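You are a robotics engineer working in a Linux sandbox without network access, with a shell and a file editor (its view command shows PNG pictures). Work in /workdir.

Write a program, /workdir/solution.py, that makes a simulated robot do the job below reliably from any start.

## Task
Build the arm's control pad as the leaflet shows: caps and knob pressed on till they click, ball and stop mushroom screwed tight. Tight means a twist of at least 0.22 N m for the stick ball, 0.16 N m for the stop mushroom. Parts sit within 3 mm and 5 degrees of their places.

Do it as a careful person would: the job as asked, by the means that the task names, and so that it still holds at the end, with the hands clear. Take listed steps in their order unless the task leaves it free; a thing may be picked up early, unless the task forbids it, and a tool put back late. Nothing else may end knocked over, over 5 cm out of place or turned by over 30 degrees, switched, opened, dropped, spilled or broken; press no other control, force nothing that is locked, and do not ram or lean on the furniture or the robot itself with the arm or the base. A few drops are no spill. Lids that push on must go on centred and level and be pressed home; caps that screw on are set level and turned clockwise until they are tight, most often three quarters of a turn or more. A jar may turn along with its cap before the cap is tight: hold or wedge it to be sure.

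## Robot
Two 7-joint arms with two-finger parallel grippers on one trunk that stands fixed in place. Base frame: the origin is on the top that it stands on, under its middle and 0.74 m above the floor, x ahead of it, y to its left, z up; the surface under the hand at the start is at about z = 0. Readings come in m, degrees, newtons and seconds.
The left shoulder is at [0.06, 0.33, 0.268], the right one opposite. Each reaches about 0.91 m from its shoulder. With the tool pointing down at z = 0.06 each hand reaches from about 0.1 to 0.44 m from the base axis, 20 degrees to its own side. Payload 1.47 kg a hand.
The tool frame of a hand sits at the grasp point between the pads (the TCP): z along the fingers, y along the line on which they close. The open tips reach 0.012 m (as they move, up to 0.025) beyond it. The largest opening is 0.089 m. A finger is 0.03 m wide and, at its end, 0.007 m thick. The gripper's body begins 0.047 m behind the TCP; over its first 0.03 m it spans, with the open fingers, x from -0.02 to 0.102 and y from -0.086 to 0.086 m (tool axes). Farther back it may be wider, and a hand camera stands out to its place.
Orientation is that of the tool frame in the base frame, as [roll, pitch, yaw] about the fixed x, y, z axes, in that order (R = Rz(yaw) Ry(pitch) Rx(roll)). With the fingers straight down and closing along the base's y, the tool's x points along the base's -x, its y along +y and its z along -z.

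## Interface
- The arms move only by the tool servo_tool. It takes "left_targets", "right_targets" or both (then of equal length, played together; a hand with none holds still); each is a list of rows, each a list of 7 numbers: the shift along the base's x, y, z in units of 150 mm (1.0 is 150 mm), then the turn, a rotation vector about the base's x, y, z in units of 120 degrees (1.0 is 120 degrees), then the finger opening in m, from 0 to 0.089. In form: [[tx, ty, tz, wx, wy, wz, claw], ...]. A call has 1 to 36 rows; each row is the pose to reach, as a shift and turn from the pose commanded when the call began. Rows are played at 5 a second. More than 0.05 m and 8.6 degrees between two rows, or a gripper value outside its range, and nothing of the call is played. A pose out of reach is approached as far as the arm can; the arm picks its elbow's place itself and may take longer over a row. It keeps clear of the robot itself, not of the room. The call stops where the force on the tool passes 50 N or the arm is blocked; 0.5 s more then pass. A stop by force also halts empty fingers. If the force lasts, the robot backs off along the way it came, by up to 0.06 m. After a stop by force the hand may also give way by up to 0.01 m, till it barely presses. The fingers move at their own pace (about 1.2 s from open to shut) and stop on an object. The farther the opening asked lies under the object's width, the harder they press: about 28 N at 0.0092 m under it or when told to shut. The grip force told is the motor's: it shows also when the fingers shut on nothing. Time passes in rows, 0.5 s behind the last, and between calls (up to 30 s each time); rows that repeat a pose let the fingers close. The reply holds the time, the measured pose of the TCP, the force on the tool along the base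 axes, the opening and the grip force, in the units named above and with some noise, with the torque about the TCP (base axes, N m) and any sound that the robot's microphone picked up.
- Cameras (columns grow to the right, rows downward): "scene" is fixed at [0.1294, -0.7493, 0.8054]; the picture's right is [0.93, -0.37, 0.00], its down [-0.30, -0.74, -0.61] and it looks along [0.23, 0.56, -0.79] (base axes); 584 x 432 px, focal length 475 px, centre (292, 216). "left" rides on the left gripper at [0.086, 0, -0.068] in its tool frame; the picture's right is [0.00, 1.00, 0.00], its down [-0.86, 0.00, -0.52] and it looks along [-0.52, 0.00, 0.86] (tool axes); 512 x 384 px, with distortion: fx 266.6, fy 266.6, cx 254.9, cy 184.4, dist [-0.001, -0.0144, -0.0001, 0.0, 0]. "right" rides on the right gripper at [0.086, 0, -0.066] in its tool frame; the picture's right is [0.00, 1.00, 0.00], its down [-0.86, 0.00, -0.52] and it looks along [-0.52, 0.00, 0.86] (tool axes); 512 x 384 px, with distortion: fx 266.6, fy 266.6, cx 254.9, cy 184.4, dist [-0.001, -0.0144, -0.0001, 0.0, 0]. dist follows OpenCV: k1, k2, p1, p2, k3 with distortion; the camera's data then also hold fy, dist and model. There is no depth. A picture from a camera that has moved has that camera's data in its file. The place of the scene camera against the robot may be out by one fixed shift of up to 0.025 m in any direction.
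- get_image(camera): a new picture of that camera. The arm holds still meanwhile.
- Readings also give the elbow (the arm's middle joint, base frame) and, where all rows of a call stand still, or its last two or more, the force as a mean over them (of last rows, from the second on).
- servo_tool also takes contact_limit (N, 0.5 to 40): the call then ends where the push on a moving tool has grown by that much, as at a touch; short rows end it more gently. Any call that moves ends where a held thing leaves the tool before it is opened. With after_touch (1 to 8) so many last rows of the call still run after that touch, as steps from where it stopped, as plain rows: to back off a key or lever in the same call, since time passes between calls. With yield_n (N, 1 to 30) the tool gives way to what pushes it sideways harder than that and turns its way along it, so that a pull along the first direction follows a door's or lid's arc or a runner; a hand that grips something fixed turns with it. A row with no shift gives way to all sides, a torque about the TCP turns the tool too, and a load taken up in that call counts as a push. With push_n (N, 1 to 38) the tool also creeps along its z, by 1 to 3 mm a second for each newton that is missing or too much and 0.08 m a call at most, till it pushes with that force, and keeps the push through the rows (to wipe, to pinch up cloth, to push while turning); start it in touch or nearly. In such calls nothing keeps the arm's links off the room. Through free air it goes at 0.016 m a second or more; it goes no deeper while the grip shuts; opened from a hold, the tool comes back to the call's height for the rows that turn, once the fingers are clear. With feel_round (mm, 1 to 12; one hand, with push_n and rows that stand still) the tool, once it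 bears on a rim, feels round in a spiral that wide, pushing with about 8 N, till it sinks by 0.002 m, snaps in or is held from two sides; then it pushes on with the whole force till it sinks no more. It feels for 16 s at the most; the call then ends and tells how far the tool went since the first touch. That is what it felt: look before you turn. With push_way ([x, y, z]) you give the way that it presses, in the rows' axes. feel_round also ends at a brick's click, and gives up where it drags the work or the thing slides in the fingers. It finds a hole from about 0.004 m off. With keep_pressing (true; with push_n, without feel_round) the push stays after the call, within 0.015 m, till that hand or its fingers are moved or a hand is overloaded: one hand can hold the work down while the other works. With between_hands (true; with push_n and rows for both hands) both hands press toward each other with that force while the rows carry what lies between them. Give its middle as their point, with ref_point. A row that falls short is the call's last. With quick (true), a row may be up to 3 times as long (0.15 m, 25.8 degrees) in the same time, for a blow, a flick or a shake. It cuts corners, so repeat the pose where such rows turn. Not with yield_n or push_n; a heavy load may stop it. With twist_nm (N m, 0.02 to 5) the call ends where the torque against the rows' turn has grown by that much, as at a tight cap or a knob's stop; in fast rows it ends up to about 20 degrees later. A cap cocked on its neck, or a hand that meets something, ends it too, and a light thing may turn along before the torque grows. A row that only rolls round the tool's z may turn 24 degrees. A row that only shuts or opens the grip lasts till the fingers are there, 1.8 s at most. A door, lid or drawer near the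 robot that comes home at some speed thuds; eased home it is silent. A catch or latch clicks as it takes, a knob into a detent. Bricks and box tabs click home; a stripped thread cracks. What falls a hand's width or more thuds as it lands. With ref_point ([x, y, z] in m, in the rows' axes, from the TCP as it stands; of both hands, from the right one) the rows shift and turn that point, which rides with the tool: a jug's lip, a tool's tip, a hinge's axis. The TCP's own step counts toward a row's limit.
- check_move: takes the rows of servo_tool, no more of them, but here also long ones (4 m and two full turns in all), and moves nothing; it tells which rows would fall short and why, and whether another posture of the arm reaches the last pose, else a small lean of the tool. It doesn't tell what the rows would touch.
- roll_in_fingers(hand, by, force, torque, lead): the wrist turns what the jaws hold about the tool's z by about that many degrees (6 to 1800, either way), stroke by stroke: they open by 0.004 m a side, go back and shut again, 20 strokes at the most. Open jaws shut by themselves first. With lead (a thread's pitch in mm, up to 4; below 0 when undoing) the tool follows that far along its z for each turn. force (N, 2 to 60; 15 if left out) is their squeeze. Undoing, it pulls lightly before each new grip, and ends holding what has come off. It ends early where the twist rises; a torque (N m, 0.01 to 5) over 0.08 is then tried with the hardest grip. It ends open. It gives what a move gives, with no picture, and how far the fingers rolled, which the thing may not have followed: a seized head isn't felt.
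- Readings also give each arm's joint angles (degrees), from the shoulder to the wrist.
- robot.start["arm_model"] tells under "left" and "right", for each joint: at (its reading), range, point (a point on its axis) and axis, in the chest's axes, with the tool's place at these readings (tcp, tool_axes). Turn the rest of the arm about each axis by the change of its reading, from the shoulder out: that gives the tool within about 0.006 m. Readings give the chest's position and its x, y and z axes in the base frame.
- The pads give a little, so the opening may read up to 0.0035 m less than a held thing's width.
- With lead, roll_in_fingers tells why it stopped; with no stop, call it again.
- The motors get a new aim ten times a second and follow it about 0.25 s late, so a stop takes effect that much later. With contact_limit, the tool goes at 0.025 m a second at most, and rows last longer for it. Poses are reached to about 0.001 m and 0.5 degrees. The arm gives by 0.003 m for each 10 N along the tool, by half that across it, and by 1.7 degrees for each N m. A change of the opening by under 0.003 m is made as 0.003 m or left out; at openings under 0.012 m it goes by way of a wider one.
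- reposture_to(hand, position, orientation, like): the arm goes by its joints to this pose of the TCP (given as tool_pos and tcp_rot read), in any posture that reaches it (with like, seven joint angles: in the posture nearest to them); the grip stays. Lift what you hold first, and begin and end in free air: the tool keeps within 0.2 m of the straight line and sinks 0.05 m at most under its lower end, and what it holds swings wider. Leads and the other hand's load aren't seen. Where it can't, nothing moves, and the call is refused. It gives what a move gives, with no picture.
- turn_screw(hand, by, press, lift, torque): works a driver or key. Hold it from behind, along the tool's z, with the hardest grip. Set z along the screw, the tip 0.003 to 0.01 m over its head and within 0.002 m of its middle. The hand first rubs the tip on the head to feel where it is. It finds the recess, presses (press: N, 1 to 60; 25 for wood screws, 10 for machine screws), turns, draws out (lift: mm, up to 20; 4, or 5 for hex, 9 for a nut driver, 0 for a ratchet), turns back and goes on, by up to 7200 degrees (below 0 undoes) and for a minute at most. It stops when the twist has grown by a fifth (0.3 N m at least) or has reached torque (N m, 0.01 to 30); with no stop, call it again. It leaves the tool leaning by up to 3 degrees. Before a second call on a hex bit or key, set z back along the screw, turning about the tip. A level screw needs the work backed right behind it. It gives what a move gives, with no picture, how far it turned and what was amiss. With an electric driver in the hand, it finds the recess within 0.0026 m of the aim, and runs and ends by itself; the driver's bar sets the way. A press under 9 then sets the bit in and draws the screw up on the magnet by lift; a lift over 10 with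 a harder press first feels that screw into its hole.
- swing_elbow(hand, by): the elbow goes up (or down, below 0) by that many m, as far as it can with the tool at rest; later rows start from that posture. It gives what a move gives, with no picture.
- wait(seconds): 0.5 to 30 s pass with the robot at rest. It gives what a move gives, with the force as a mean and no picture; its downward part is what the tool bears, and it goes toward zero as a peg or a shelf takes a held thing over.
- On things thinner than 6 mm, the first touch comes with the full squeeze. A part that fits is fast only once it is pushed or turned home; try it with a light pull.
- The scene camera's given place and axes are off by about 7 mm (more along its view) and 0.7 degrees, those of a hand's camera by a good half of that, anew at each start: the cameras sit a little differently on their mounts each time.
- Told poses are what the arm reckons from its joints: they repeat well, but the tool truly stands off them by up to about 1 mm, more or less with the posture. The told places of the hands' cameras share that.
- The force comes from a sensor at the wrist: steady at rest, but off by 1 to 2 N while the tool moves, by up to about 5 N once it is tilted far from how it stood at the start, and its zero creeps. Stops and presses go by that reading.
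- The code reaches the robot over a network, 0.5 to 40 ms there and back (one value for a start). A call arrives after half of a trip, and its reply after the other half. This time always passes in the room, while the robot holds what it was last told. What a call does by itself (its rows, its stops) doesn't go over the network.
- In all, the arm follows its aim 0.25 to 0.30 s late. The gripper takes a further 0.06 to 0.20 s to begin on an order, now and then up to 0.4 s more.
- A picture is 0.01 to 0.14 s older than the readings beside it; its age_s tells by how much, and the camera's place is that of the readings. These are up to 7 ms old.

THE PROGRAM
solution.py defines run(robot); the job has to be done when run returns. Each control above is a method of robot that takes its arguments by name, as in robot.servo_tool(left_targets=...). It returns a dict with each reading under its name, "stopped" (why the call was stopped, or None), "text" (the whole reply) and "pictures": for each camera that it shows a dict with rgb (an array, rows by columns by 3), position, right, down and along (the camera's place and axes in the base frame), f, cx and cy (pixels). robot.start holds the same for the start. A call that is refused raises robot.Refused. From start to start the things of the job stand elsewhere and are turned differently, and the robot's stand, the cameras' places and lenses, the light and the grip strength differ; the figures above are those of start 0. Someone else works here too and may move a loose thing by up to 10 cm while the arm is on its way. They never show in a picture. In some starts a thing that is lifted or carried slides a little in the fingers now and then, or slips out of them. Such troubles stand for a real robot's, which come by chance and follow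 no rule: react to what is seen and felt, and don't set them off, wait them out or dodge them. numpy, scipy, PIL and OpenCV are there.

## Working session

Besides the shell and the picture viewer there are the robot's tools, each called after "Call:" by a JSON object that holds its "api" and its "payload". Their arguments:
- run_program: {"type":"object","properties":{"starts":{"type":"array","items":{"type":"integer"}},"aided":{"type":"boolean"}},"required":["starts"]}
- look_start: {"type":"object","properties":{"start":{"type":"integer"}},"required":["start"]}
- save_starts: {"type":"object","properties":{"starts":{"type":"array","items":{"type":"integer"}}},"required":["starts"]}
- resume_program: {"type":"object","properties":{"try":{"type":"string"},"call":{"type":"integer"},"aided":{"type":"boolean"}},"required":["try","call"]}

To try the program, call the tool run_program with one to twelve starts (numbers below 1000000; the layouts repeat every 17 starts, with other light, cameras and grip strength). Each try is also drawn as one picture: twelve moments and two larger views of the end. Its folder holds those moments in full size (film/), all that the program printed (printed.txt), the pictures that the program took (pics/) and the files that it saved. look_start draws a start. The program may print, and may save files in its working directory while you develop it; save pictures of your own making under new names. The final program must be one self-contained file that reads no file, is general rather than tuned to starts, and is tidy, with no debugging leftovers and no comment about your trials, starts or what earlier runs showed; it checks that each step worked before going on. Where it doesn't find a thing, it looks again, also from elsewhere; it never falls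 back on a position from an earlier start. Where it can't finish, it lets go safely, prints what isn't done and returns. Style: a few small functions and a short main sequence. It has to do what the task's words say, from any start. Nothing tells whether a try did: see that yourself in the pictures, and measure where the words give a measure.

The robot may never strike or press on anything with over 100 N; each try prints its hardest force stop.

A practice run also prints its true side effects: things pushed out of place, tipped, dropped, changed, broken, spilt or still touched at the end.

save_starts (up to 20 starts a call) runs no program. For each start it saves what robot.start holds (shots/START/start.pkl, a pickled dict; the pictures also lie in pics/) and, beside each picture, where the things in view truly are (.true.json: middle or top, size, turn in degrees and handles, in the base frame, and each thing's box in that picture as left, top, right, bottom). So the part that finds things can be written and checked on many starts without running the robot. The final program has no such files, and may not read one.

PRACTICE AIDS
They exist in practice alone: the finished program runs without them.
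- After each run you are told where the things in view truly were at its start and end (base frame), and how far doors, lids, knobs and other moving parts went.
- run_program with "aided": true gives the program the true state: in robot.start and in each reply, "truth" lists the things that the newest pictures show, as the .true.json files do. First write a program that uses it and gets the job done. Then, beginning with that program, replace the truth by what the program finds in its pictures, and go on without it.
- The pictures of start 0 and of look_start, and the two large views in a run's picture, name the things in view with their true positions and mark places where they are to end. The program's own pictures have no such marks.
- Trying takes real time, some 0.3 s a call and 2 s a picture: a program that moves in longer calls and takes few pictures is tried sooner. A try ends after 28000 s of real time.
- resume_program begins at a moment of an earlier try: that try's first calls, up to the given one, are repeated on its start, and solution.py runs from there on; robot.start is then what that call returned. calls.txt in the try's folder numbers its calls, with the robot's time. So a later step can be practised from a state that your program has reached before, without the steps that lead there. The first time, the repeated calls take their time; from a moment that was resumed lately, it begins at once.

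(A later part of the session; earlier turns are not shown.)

View /workdir/tmp/sA.png

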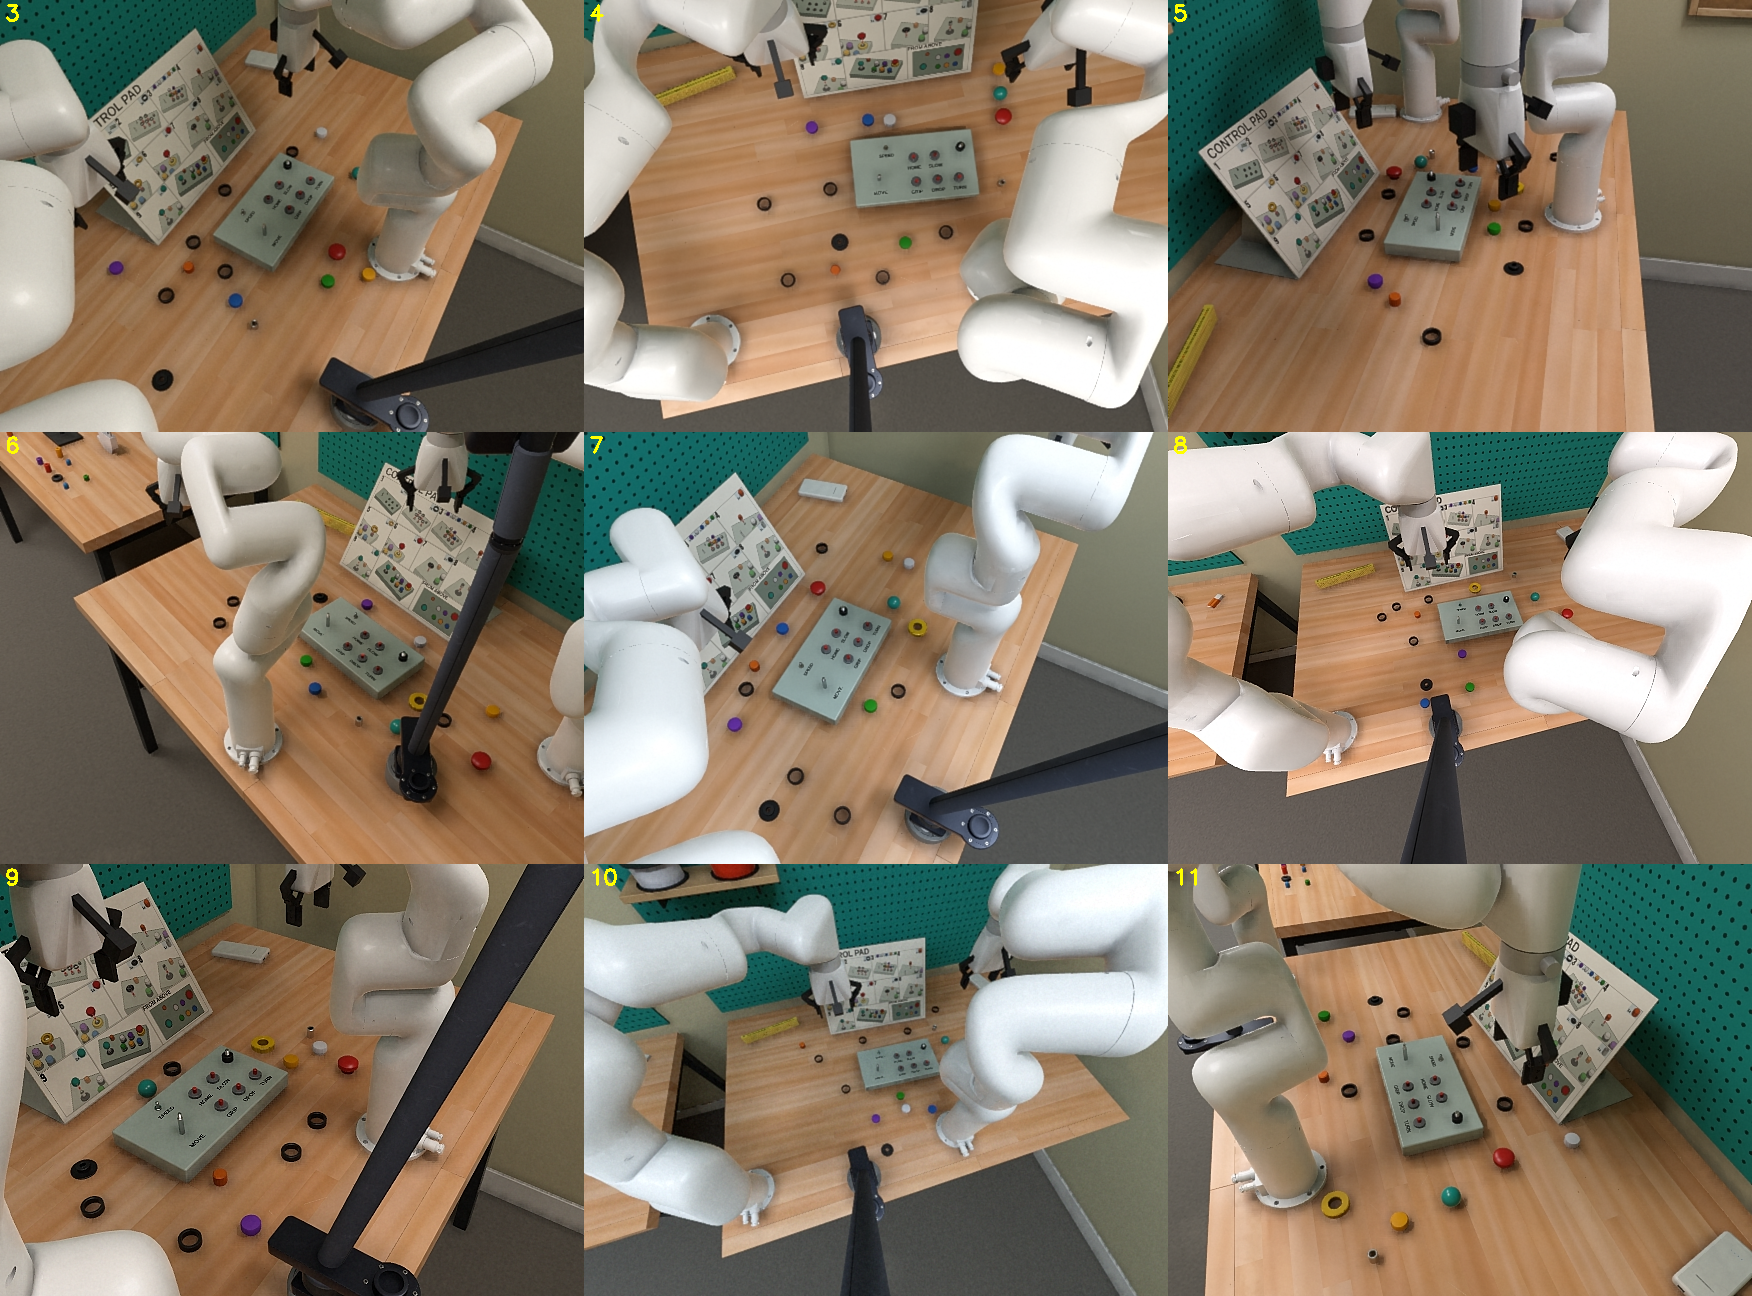

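View /workdir/tmp/sB.png

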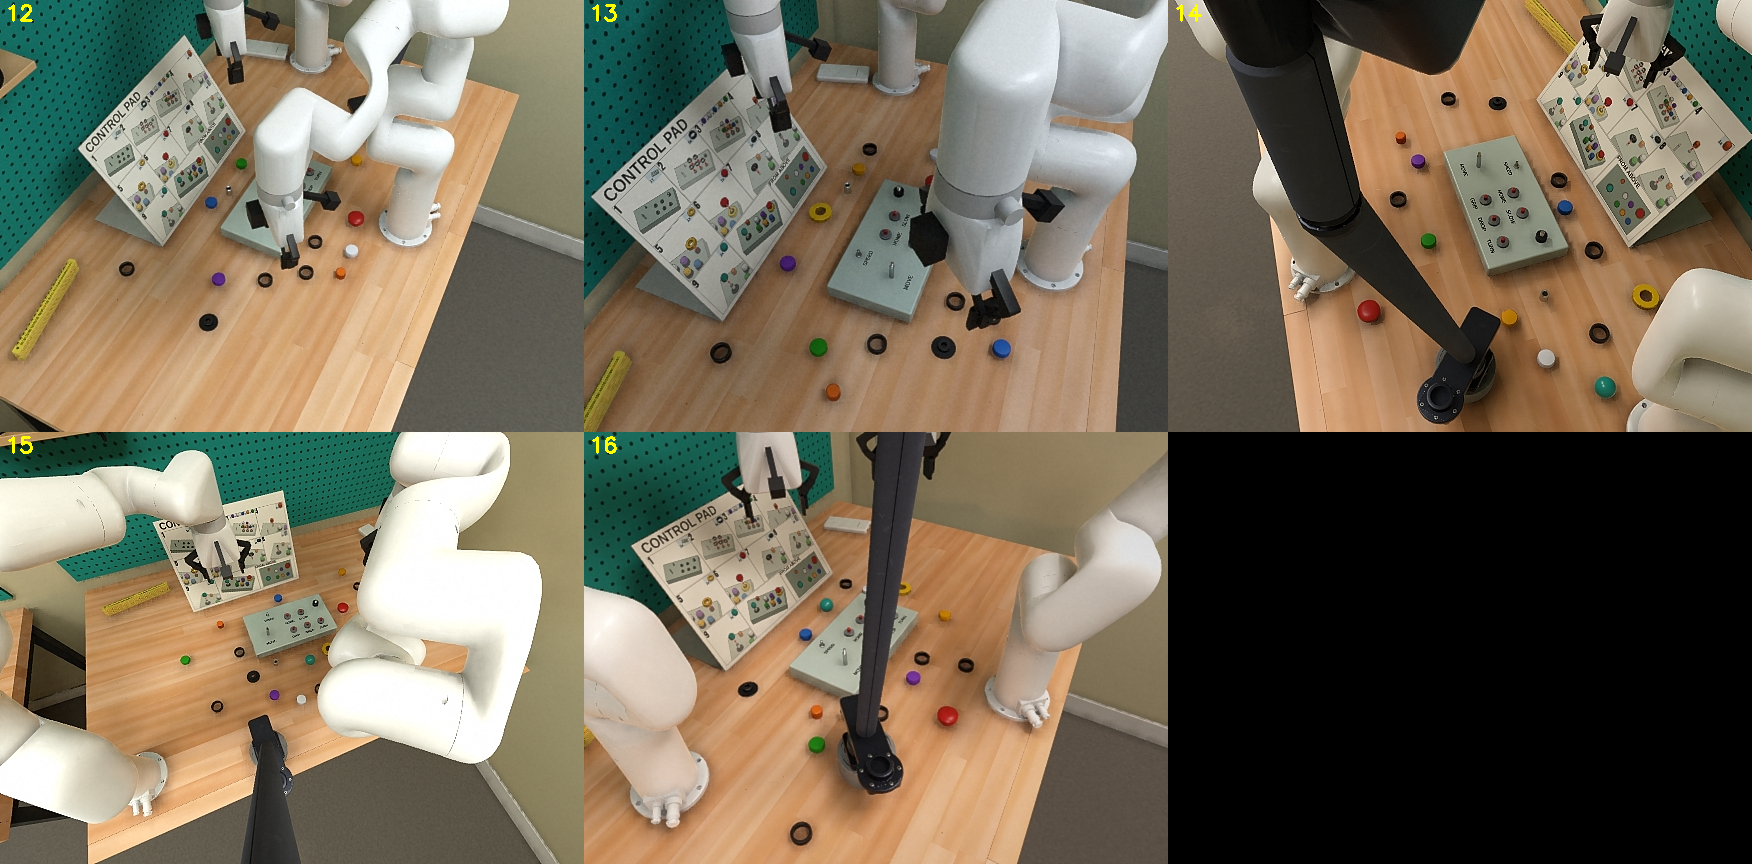

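```bash
cd /workdir; cat > tmp/plot.py <<'E'
import pickle, numpy as np, cv2, json
ims=[]
for s in range(17):
    d=pickle.load(open(f'shots/{s}/start.pkl','rb'))
    t=json.load(open(f'shots/{s}/pics/000_scene.true.json'))['things']
    im=np.full((330,440,3),255,np.uint8)
    P=lambda x,y:(int(220-y*300),int(280-x*300))
    for y in (0.33,-0.33): cv2.circle(im,P(0.06,y),int(0.063*300),(100,100,100),1)
    cv2.circle(im,P(0,0),int(0.05*300),(100,100,100),1)
    for o in t:
        c=o['centre']
        if o['name'] in('pad console','leaflet'):
            a=np.radians(o['yaw']);u=np.array([np.cos(a),np.sin(a)]);v=np.array([-u[1],u[0]])
            pts=[P(*(np.array(c[:2])+u*i*o['size'][0]/2+v*j*o['size'][1]/2)) for i,j in((1,1),(1,-1),(-1,-1),(-1,1))]
            cv2.polylines(im,[np.array(pts)],True,(0,100,0))
            if o['name']=='pad console':
                cc=np.array(c[:2])+v*0.31
                pts=[P(*(cc+u*i*.21+v*j*.0965)) for i,j in((1,1),(1,-1),(-1,-1),(-1,1))]
                cv2.polylines(im,[np.array(pts)],True,(200,200,200))
                C=np.array(c[:2]);U,V=u,v
        else:
            cv2.circle(im,P(*c[:2]),int(o['size'][0]*150),(0,0,200),1)
            cv2.putText(im,o['name'].split()[1][:3],P(*c[:2]),0,0.35,(0,0,0))
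    for h in('left','right'):
        cv2.drawMarker(im,P(*d[h+'_tool_pos'][:2]),(255,0,0))
    cv2.putText(im,f'{s}',(5,20),0,0.7,(0,0,0),2)
    ims.append(im)
    ps=np.array([o['centre'][:2] for o in t if o['name'] not in('pad console','leaflet')])
    loc=np.c_[(ps-C)@U,(ps-C)@V]
    D=np.linalg.norm(ps[:,None]-ps[None],axis=2)+np.eye(len(ps))
    print(s,'u',loc[:,0].min().round(3),loc[:,0].max().round(3),'v',loc[:,1].min().round(3),loc[:,1].max().round(3),'mind',D.min().round(3),'r0',np.linalg.norm(ps,axis=1).min().round(3),'rbase',min(np.linalg.norm(ps-[.06,.33],axis=1).min(),np.linalg.norm(ps-[.06,-.33],axis=1).min()).round(3),
      'cons', np.min(np.linalg.norm(np.maximum(np.abs(loc)-[.145,.08],0),axis=1)).round(3))
ims+= [ims[0]*0]*3
cv2.imwrite('tmp/lay.png',np.vstack([np.hstack(ims[i:i+4]) for i in range(0,20,4)]))
E
python3 tmp/plot.py
cat > lib0.py <<'E'
import numpy as np, cv2, pickle, json
from scipy.spatial.transform import Rotation as Rot
def rpy2R(rpy): return Rot.from_euler('xyz',rpy,degrees=True).as_matrix()
def down(yaw=0,tilt=0):
    # yaw: heading in which the camera looks; tilt: fingers lean toward heading
    return Rot.from_euler('z',yaw,degrees=True).as_matrix()@Rot.from_euler('y',-tilt,degrees=True).as_matrix()@np.diag([-1.,1,-1])
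class H:
    def __init__(s,robot):
        s.r=robot; s.last=robot.start; s.gap={h:0.089 for h in('left','right')}
    def pose(s,h): return np.array(s.last[h+'_tool_pos']),rpy2R(s.last[h+'_tcp_rot'])
    def rows(s,h,p,R,gap=None,step=0.045,n=1):
        p0,R0=s.pose(h)
        if gap is not None: s.gap[h]=gap
        rv=Rot.from_matrix(R@R0.T).as_rotvec(degrees=True); d=np.array(p)-p0
        n=int(max(n,np.ceil(np.linalg.norm(d)/step),np.ceil(np.linalg.norm(rv)/8)))
        return [list(d*k/n/.15)+list(rv*k/n/120)+[s.gap[h]] for k in range(1,n+1)]
    def go(s,h,p,R=None,gap=None,step=0.045,n=1,**kw):
        if R is None: R=s.pose(h)[1]
        s.last=s.r.servo_tool(**{h+'_targets':s.rows(h,p,R,gap,step,n)},**kw)
        return s.last
    def show(s,h,tag=''):
        l=s.last
        print(tag,l['time_s'],l[h+'_tool_pos'],l[h+'_tcp_rot'],'F',l[h+'_wrist_force'],'T',l[h+'_ft_torque'],'gap',l[h+'_finger_gap'],l[h+'_finger_force'],l['stopped'])
E
cat lib0.py > solution.py; cat >> solution.py <<'E'
def run(robot):
    a=H(robot)
    h='left'
    r=a.go(h,[0.40,-0.05,0.30]); print(r['text']); print(r.keys(), r['pictures'].keys())
    a.go('right',[0.30,-0.55,0.33])
    for cam,tilt in [((0.44,-0.18,0.31),35),((0.50,-0.09,0.22),45),((0.50,-0.19,0.22),45),((0.50,-0.29,0.22),45),((0.53,-0.29,0.30),45),((0.53,-0.19,0.30),45),((0.53,-0.09,0.30),45),((0.48,-0.09,0.17),35),((0.48,-0.19,0.17),35),((0.48,-0.29,0.17),35)]:
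        R=down(0,tilt)
        p=np.array(cam)-R@[0.086,0,-0.068]
        print(robot.check_move(left_targets=a.rows(h,p,R))['text'])
        a.go(h,p,R); a.show(h)
        r=robot.get_image(camera=h)
    print(r.keys()); print(r['text'])
E
```

```text
0 u -0.364 0.317 v -0.196 0.168 mind 0.072 r0 0.217 rbase 0.113 cons 0.047
1 u -0.312 0.386 v -0.245 0.145 mind 0.071 r0 0.102 rbase 0.12 cons 0.049
2 u -0.317 0.285 v -0.271 0.15 mind 0.061 r0 0.102 rbase 0.142 cons 0.046
3 u -0.448 0.28 v -0.263 0.223 mind 0.068 r0 0.248 rbase 0.084 cons 0.039
4 u -0.365 0.344 v -0.248 0.232 mind 0.054 r0 0.144 rbase 0.149 cons 0.048
5 u -0.355 0.32 v -0.252 0.141 mind 0.052 r0 0.129 rbase 0.116 cons 0.043
6 u -0.341 0.4 v -0.205 0.129 mind 0.069 r0 0.115 rbase 0.181 cons 0.045
7 u -0.357 0.349 v -0.273 0.202 mind 0.061 r0 0.171 rbase 0.159 cons 0.047
8 u -0.361 0.396 v -0.275 0.169 mind 0.064 r0 0.098 rbase 0.147 cons 0.053
9 u -0.363 0.306 v -0.211 0.134 mind 0.058 r0 0.155 rbase 0.131 cons 0.037
10 u -0.353 0.248 v -0.301 0.242 mind 0.051 r0 0.109 rbase 0.097 cons 0.051
11 u -0.371 0.318 v -0.212 0.239 mind 0.068 r0 0.175 rbase 0.105 cons 0.048
12 u -0.353 0.212 v -0.217 0.222 mind 0.056 r0 0.138 rbase 0.118 cons 0.047
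13 u -0.312 0.281 v -0.237 0.2 mind 0.063 r0 0.112 rbase 0.169 cons 0.044
14 u -0.314 0.397 v -0.303 0.184 mind 0.073 r0 0.123 rbase 0.116 cons 0.037
15 u -0.364 0.313 v -0.26 0.162 mind 0.078 r0 0.157 rbase 0.173 cons 0.037
16 u -0.407 0.244 v -0.253 0.153 mind 0.068 r0 0.096 rbase 0.123 cons 0.043
```

View /workdir/tmp/lay.png

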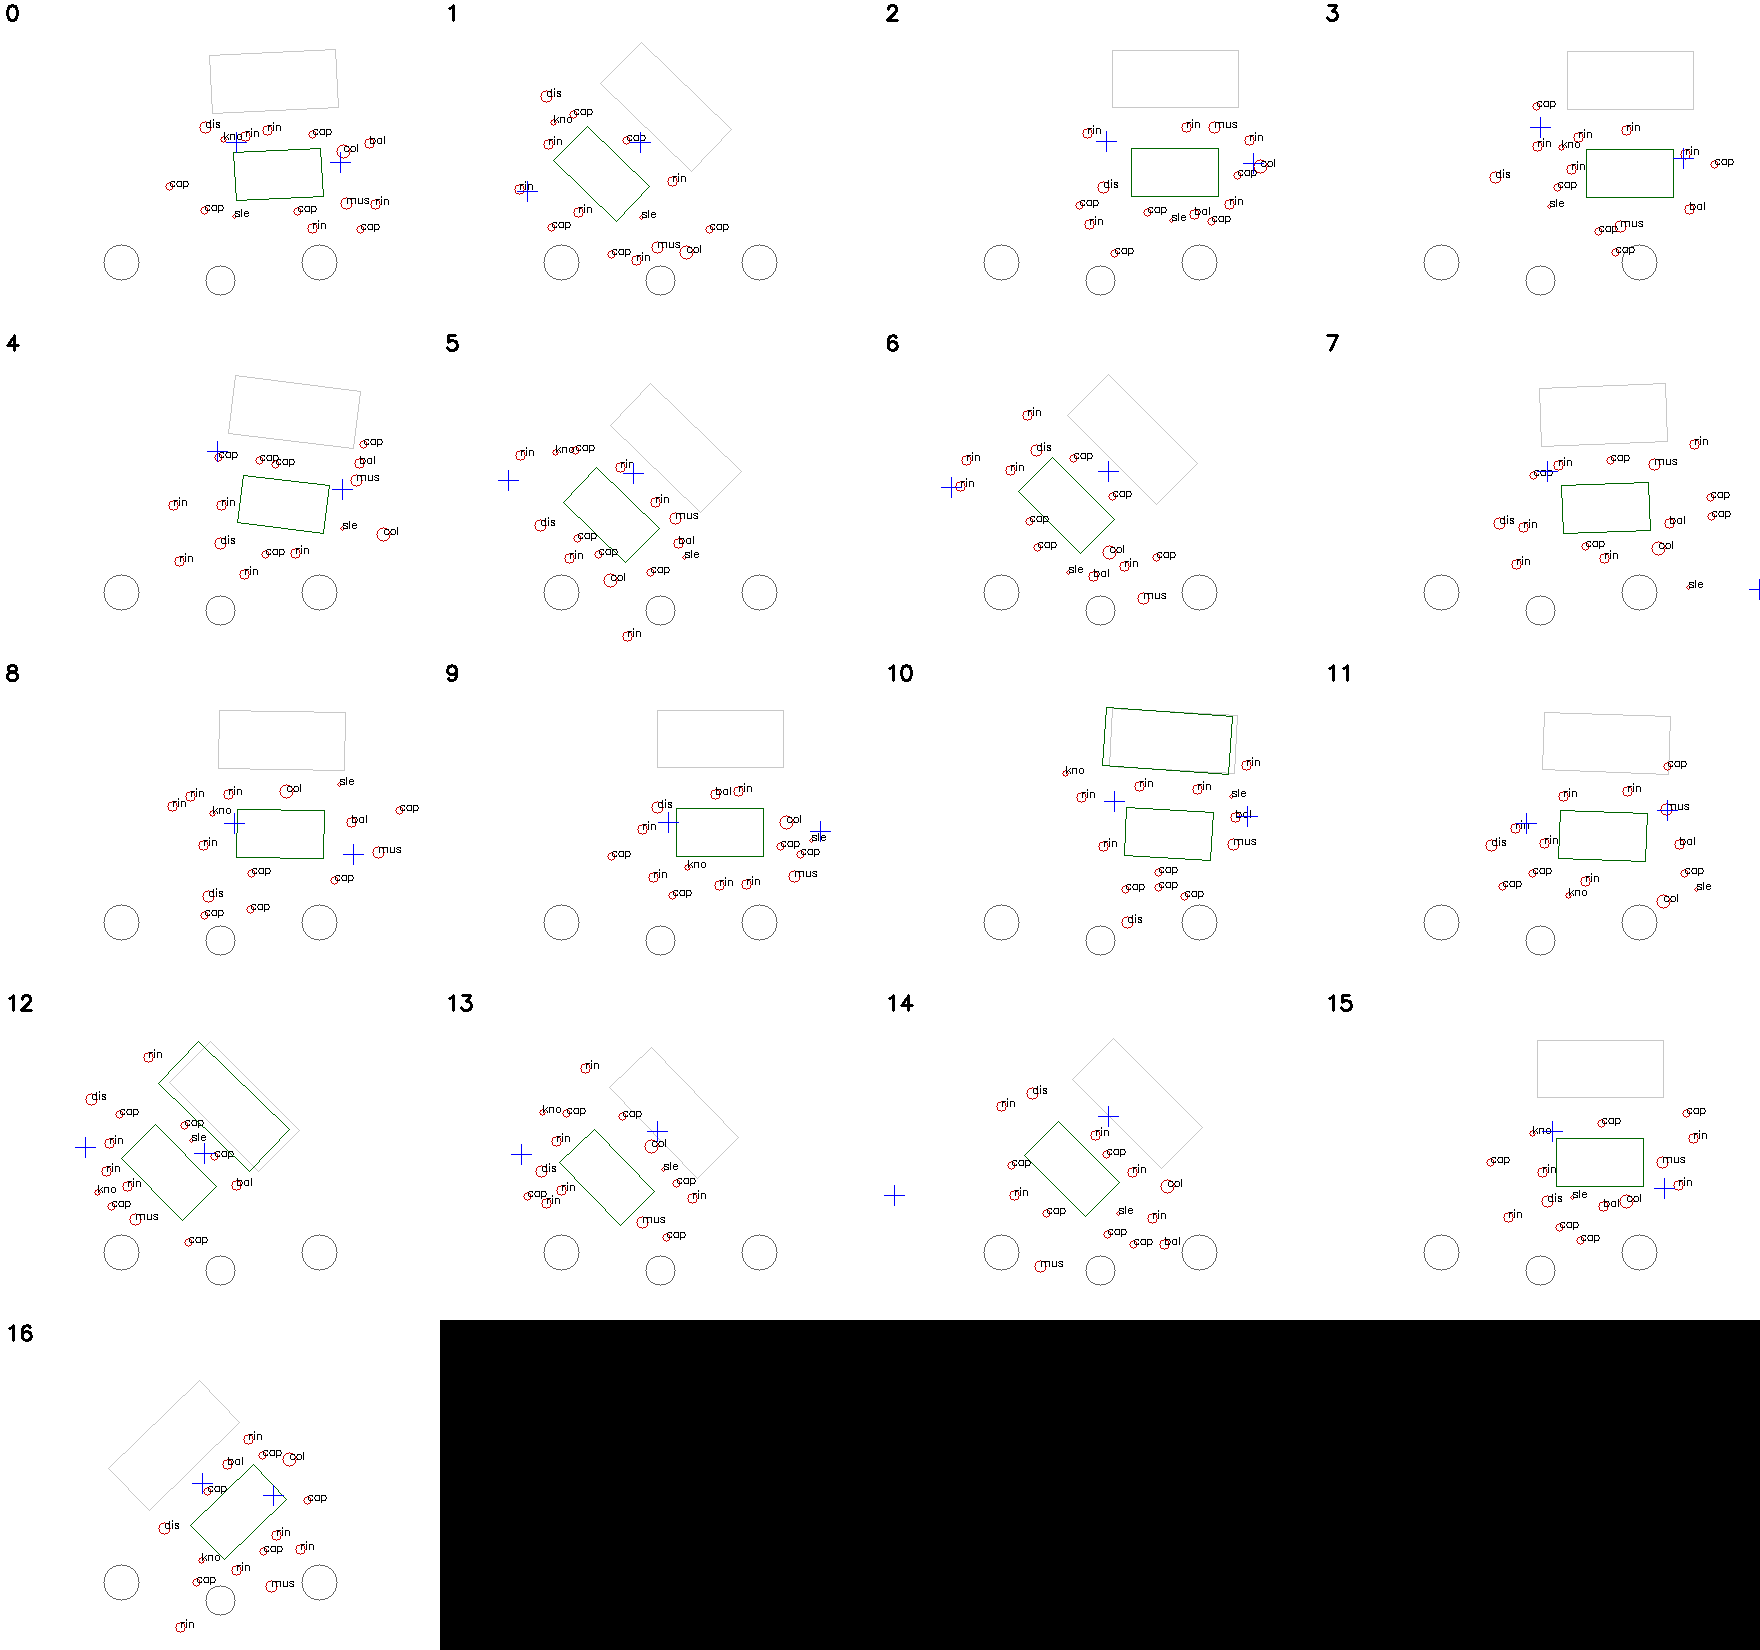

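```bash
cd /workdir; cat lib0.py > solution.py; cat >> solution.py <<'E'
def run(robot):
    a=H(robot)
    r=a.go('left',[0.40,0.3,0.30]); print(r['text']); print(r.keys(), r['pictures'].keys())
    h='right'
    for cam,tilt in [((0.44,-0.18,0.33),40),((0.53,-0.07,0.24),50),((0.53,-0.18,0.24),50),((0.53,-0.29,0.24),50),((0.58,-0.29,0.31),50),((0.58,-0.18,0.31),50),((0.58,-0.07,0.31),50),((0.50,-0.07,0.16),45),((0.50,-0.18,0.16),45),((0.50,-0.29,0.16),45)]:
        R=down(0,tilt)
        p=np.array(cam)-R@[0.086,0,-0.068]
        print(robot.check_move(right_targets=a.rows(h,p,R))['text'])
        a.go(h,p,R); a.show(h)
        r=robot.get_image(camera=h)
    print(r.keys()); print(r['text'])
    for p,yaw in [((0.42,-0.19,0.22),0),((0.40,-0.12,0.13),0),((0.40,-0.26,0.12),0),((0.36,-0.2,0.11),0),((0.44,-0.41,0.06),0),((0.27,-0.42,0.07),0)]:
        a.go(h,p,down(yaw)); a.show(h)
        r=robot.get_image(camera=h)
    a.go(h,(0.35,-0.42,0.2))
E
```

```text
(no output)
```

Call:
{"api": "run_program", "payload": {"starts": [0], "aided": true}}

```text
start 0: the program ran to its end; ended at 30 s after 44 calls; force stops 0; side effects: none; picture: runs/003_start0/film.png
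truly, at the start (base frame, m): pad console middle [0.352, -0.195, 0.04], turned -87.0 degrees; button ring middle [0.253, -0.518, 0.006], turned 93.0 degrees; button ring middle [0.171, -0.308, 0.006], turned -104.0 degrees; button ring middle [0.5, -0.157, 0.006], turned 84.0 degrees; button ring middle [0.479, -0.086, 0.006], turned -145.0 degrees; dust disc middle [0.507, 0.049, 0.006], turned 91.0 degrees; stick sleeve middle [0.211, -0.049, 0.011], turned 83.0 degrees; stop collar middle [0.427, -0.411, 0.006], turned -138.0 degrees; button cap middle [0.233, 0.052, 0.01], turned 47.0 degrees; button cap middle [0.17, -0.468, 0.01], turned -93.0 degrees; button cap middle [0.227, -0.259, 0.01], turned -99.0 degrees; button cap middle [0.485, -0.309, 0.01], turned 145.0 degrees; button cap middle [0.311, 0.167, 0.01], turned -78.0 degrees; stick ball middle [0.456, -0.498, 0.016], turned -130.0 degrees; stop mushroom middle [0.254, -0.422, 0.014], turned -144.0 degrees; speed knob middle [0.469, -0.012, 0.01], turned -110.0 degrees
truly, at the end (base frame, m): pad console middle [0.352, -0.195, 0.04], turned -87.0 degrees; button ring middle [0.253, -0.518, 0.006], turned 93.0 degrees; button ring middle [0.171, -0.308, 0.006], turned -104.0 degrees; button ring middle [0.5, -0.157, 0.006], turned 84.0 degrees; button ring middle [0.479, -0.086, 0.006], turned -145.0 degrees; dust disc middle [0.507, 0.049, 0.006], turned 91.0 degrees; stick sleeve middle [0.211, -0.049, 0.011], turned 83.0 degrees; stop collar middle [0.427, -0.411, 0.006], turned -138.0 degrees; button cap middle [0.233, 0.052, 0.01], turned 47.0 degrees; button cap middle [0.17, -0.468, 0.01], turned -93.0 degrees; button cap middle [0.227, -0.259, 0.01], turned -99.0 degrees; button cap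 middle [0.485, -0.309, 0.01], turned 145.0 degrees; stick ball middle [0.456, -0.498, 0.016], turned -130.0 degrees; stop mushroom middle [0.254, -0.422, 0.014], turned -144.0 degrees; speed knob middle [0.469, -0.012, 0.01], turned -110.0 degrees; leaflet middle [0.651, -0.188, 0.133], turned -92.0 degrees
', 'left_ft_torque', 'left_finger_gap', 'left_finger_force', 'left_joint angles', 'left_elbow', 'right_tool_pos', 'right_tcp_rot', 'right_wrist_force', 'right_ft_torque', 'right_finger_gap', 'right_finger_force', 'right_joint angles', 'right_elbow', "left joints allow a turn about the tool's z of", 'chest position', 'chest axes', 'truth', 'pictures']) dict_keys([])
every row is in reach
 4.6 [0.5491, -0.1804, 0.3336] [179.8, 39.7, 179.7] F [-0.5, -1.5, -1.4] T [0.19, -0.22, 0.16] gap 0.0889 0.0 None
every row is in reach
 6.0 [0.6383, -0.0705, 0.2619] [-179.8, 50.4, -179.9] F [-0.6, -1.6, -1.3] T [0.15, -0.22, 0.2] gap 0.0889 0.2 None
every row is in reach
 7.3 [0.6367, -0.1794, 0.2622] [179.9, 50.1, -180.0] F [-0.3, -1.3, -1.8] T [0.12, -0.24, 0.15] gap 0.0889 0.0 None
every row is in reach
 8.6 [0.6374, -0.2905, 0.2623] [179.9, 50.0, -180.0] F [-0.4, -1.5, -1.2] T [0.13, -0.18, 0.17] gap 0.0889 0.1 None
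every row is in reach
 9.8 [0.6869, -0.2894, 0.332] [180.0, 49.8, -180.0] F [-0.3, -1.5, -1.7] T [0.15, -0.22, 0.18] gap 0.0889 0.0 None
every row is in reach
 11.8 [0.6888, -0.181, 0.3332] [-179.9, 49.8, -180.0] F [-0.6, -1.2, -1.8] T [0.13, -0.27, 0.15] gap 0.0889 0.0 None
every row is in reach
 13.9 [0.6869, -0.0688, 0.332] [-179.7, 50.3, -179.7] F [-0.6, -1.8, -1.6] T [0.18, -0.24, 0.22] gap 0.0889 0.0 None
every row is in reach
 15.3 [0.609, -0.0703, 0.1718] [-180.0, 45.3, -179.9] F [-0.7, -1.5, -1.7] T [0.16, -0.25, 0.17] gap 0.0889 0.2 None
every row is in reach
 16.5 [0.6077, -0.1794, 0.1731] [179.6, 44.7, 179.7] F [-0.5, -1.3, -1.6] T [0.15, -0.23, 0.14] gap 0.0889 0.1 None
every row is in reach
 18.6 [0.6096, -0.2898, 0.1724] [-179.9, 45.3, 180.0] F [-0.8, -0.8, -1.5] T [0.09, -0.24, 0.1] gap 0.0889 0.0 None
dict_keys(['stopped', 'text', 'taken', 'truth', 'pictures'])
taken
 20.4 [0.4199, -0.1904, 0.2206] [-179.7, 0.1, -179.9] F [0.2, 0.5, 0.0] T [-0.07, 0.03, -0.01] gap 0.0889 0.1 None
 21.6 [0.4, -0.1199, 0.1296] [179.9, -0.3, -179.9] F [-0.2, -0.1, -0.2] T [0.02, -0.03, 0.0] gap 0.0889 0.0 None
 23.0 [0.4001, -0.2597, 0.1201] [179.6, -0.3, -179.8] F [0.1, -0.1, 0.2] T [0.01, 0.0, 0.01] gap 0.0889 0.0 None
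 24.0 [0.3599, -0.2005, 0.1094] [180.0, 0.3, 179.6] F [0.2, -0.6, -0.3] T [0.09, 0.02, -0.01] gap 0.0889 0.0 None
 25.9 [0.4403, -0.4102, 0.0607] [-179.9, -0.3, -179.9] F [-0.2, -0.5, 0.1] T [0.06, -0.05, 0.0] gap 0.0889 0.0 None
 28.8 [0.2808, -0.4194, 0.069] [-179.7, 0.1, -179.9] F [0.2, -0.2, -0.1] T [0.03, 0.03, 0.0] gap 0.0889 0.1 None
```

```bash
cd /workdir; ls runs/003_start0 runs/003_start0/pics; head -30 runs/003_start0/printed.txt; head runs/003_start0/calls.txt; cat > tmp/mont.py <<'E'
import sys,cv2,numpy as np
out,cols,scale,rot=sys.argv[1],int(sys.argv[2]),float(sys.argv[3]),int(sys.argv[4])
ims=[]
for f in sys.argv[5:]:
    im=cv2.imread(f)
    if rot: im=im[::-1,::-1].copy()
    im=cv2.resize(im,None,fx=scale,fy=scale,interpolation=cv2.INTER_CUBIC if scale>1 else cv2.INTER_AREA)
    cv2.putText(im,f.split('/')[-1][:-4],(5,15),0,0.5,(0,255,255),1)
    ims.append(im)
h=max(i.shape[0] for i in ims);w=max(i.shape[1] for i in ims)
ims=[cv2.copyMakeBorder(i,0,h-i.shape[0],0,w-i.shape[1],0) for i in ims]
while len(ims)%cols: ims.append(ims[0]*0)
cv2.imwrite(out,np.vstack([np.hstack(ims[i:i+cols]) for i in range(0,len(ims),cols)]))
E
F=(runs/003_start0/pics/*right.png); python3 tmp/mont.py tmp/a.png 3 1.2 1 ${F[@]:1:10};  python3 tmp/mont.py tmp/b.png 3 1.2 1 ${F[@]:11:10}; echo ${F[@]}
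```

```text
runs/003_start0:
calls.txt
film
film.png
pics
printed.txt
solution.py

runs/003_start0/pics:
000_left.json
000_left.png
000_right.json
000_right.png
000_scene.json
000_scene.png
004_right.json
004_right.png
008_right.json
008_right.png
011_right.json
011_right.png
014_right.json
014_right.png
017_right.json
017_right.png
021_right.json
021_right.png
024_right.json
024_right.png
027_right.json
027_right.png
030_right.json
030_right.png
034_right.json
034_right.png
036_right.json
036_right.png
038_right.json
038_right.png
040_right.json
040_right.png
043_right.json
043_right.png
045_right.json
045_right.png
047_right.json
047_right.png
time_s: 2.6
left_tool_pos: [0.3994, 0.3003, 0.3004]
left_tcp_rot: [-179.9, 0.0, -180.0]
left_wrist_force: [-0.1, -0.1, 0.2]
left_ft_torque: [0.0, -0.02, 0.0]
left_finger_gap: 0.0889
left_finger_force: 0.0
left_joint angles: [20.1, -27.8, -12.2, 130.6, -5.7, 76.6, -169.4]
left_elbow: [-0.0221, 0.372, 0.551]
right_tool_pos: [0.3931, -0.4021, 0.3571]
right_tcp_rot: [179.9, 0.0, 179.9]
right_wrist_force: [-0.2, 0.0, 0.1]
right_ft_torque: [0.0, -0.03, 0.0]
right_finger_gap: 0.0889
right_finger_force: 0.0
right_joint angles: [-58.2, -33.2, 32.6, 120.2, 17.3, 88.8, 149.7]
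right_elbow: [0.0189, -0.2101, 0.5371]
left joints allow a turn about the tool's z of: [80.0, -360.0]
chest position: [-0.0001, 0.0001, 0.2681]
chest axes: [[1.0, 0.0001, 0.0], [-0.0001, 1.0, 0.0], [0.0, 0.0, 1.0]]
dict_keys(['stopped', 'text', 'time_s', 'left_tool_pos', 'left_tcp_rot', 'left_wrist_force', 'left_ft_torque', 'left_finger_gap', 'left_finger_force', 'left_joint angles', 'left_elbow', 'right_tool_pos', 'right_tcp_rot', 'right_wrist_force', 'right_ft_torque', 'right_finger_gap', 'right_finger_force', 'right_joint angles', 'right_elbow', "left joints allow a turn about the tool's z of", 'chest position', 'chest axes', 'truth', 'pictures']) dict_keys([])
every row is in reach
 4.6 [0.5491, -0.1804, 0.3336] [179.8, 39.7, 179.7] F [-0.5, -1.5, -1.4] T [0.19, -0.22, 0.16] gap 0.0889 0.0 None
every row is in reach
 6.0 [0.6383, -0.0705, 0.2619] [-179.8, 50.4, -179.9] F [-0.6, -1.6, -1.3] T [0.15, -0.22, 0.2] gap 0.0889 0.2 None
every row is in reach
 7.3 [0.6367, -0.1794, 0.2622] [179.9, 50.1, -180.0] F [-0.3, -1.3, -1.8] T [0.12, -0.24, 0.15] gap 0.0889 0.0 None
every row is in reach
 8.6 [0.6374, -0.2905, 0.2623] [179.9, 50.0, -180.0] F [-0.4, -1.5, -1.2] T [0.13, -0.18, 0.17] gap 0.0889 0.1 None
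every row is in reach
1 2.6 s servo_tool
2 2.6 s check_move
3 4.6 s servo_tool
4 4.6 s get_image
5 4.6 s check_move
6 6.0 s servo_tool
7 6.0 s get_image
8 6.1 s check_move
9 7.3 s servo_tool
10 7.4 s get_image
runs/003_start0/pics/000_right.png runs/003_start0/pics/004_right.png runs/003_start0/pics/008_right.png runs/003_start0/pics/011_right.png runs/003_start0/pics/014_right.png runs/003_start0/pics/017_right.png runs/003_start0/pics/021_right.png runs/003_start0/pics/024_right.png runs/003_start0/pics/027_right.png runs/003_start0/pics/030_right.png runs/003_start0/pics/034_right.png runs/003_start0/pics/036_right.png runs/003_start0/pics/038_right.png runs/003_start0/pics/040_right.png runs/003_start0/pics/043_right.png runs/003_start0/pics/045_right.png runs/003_start0/pics/047_right.png
```

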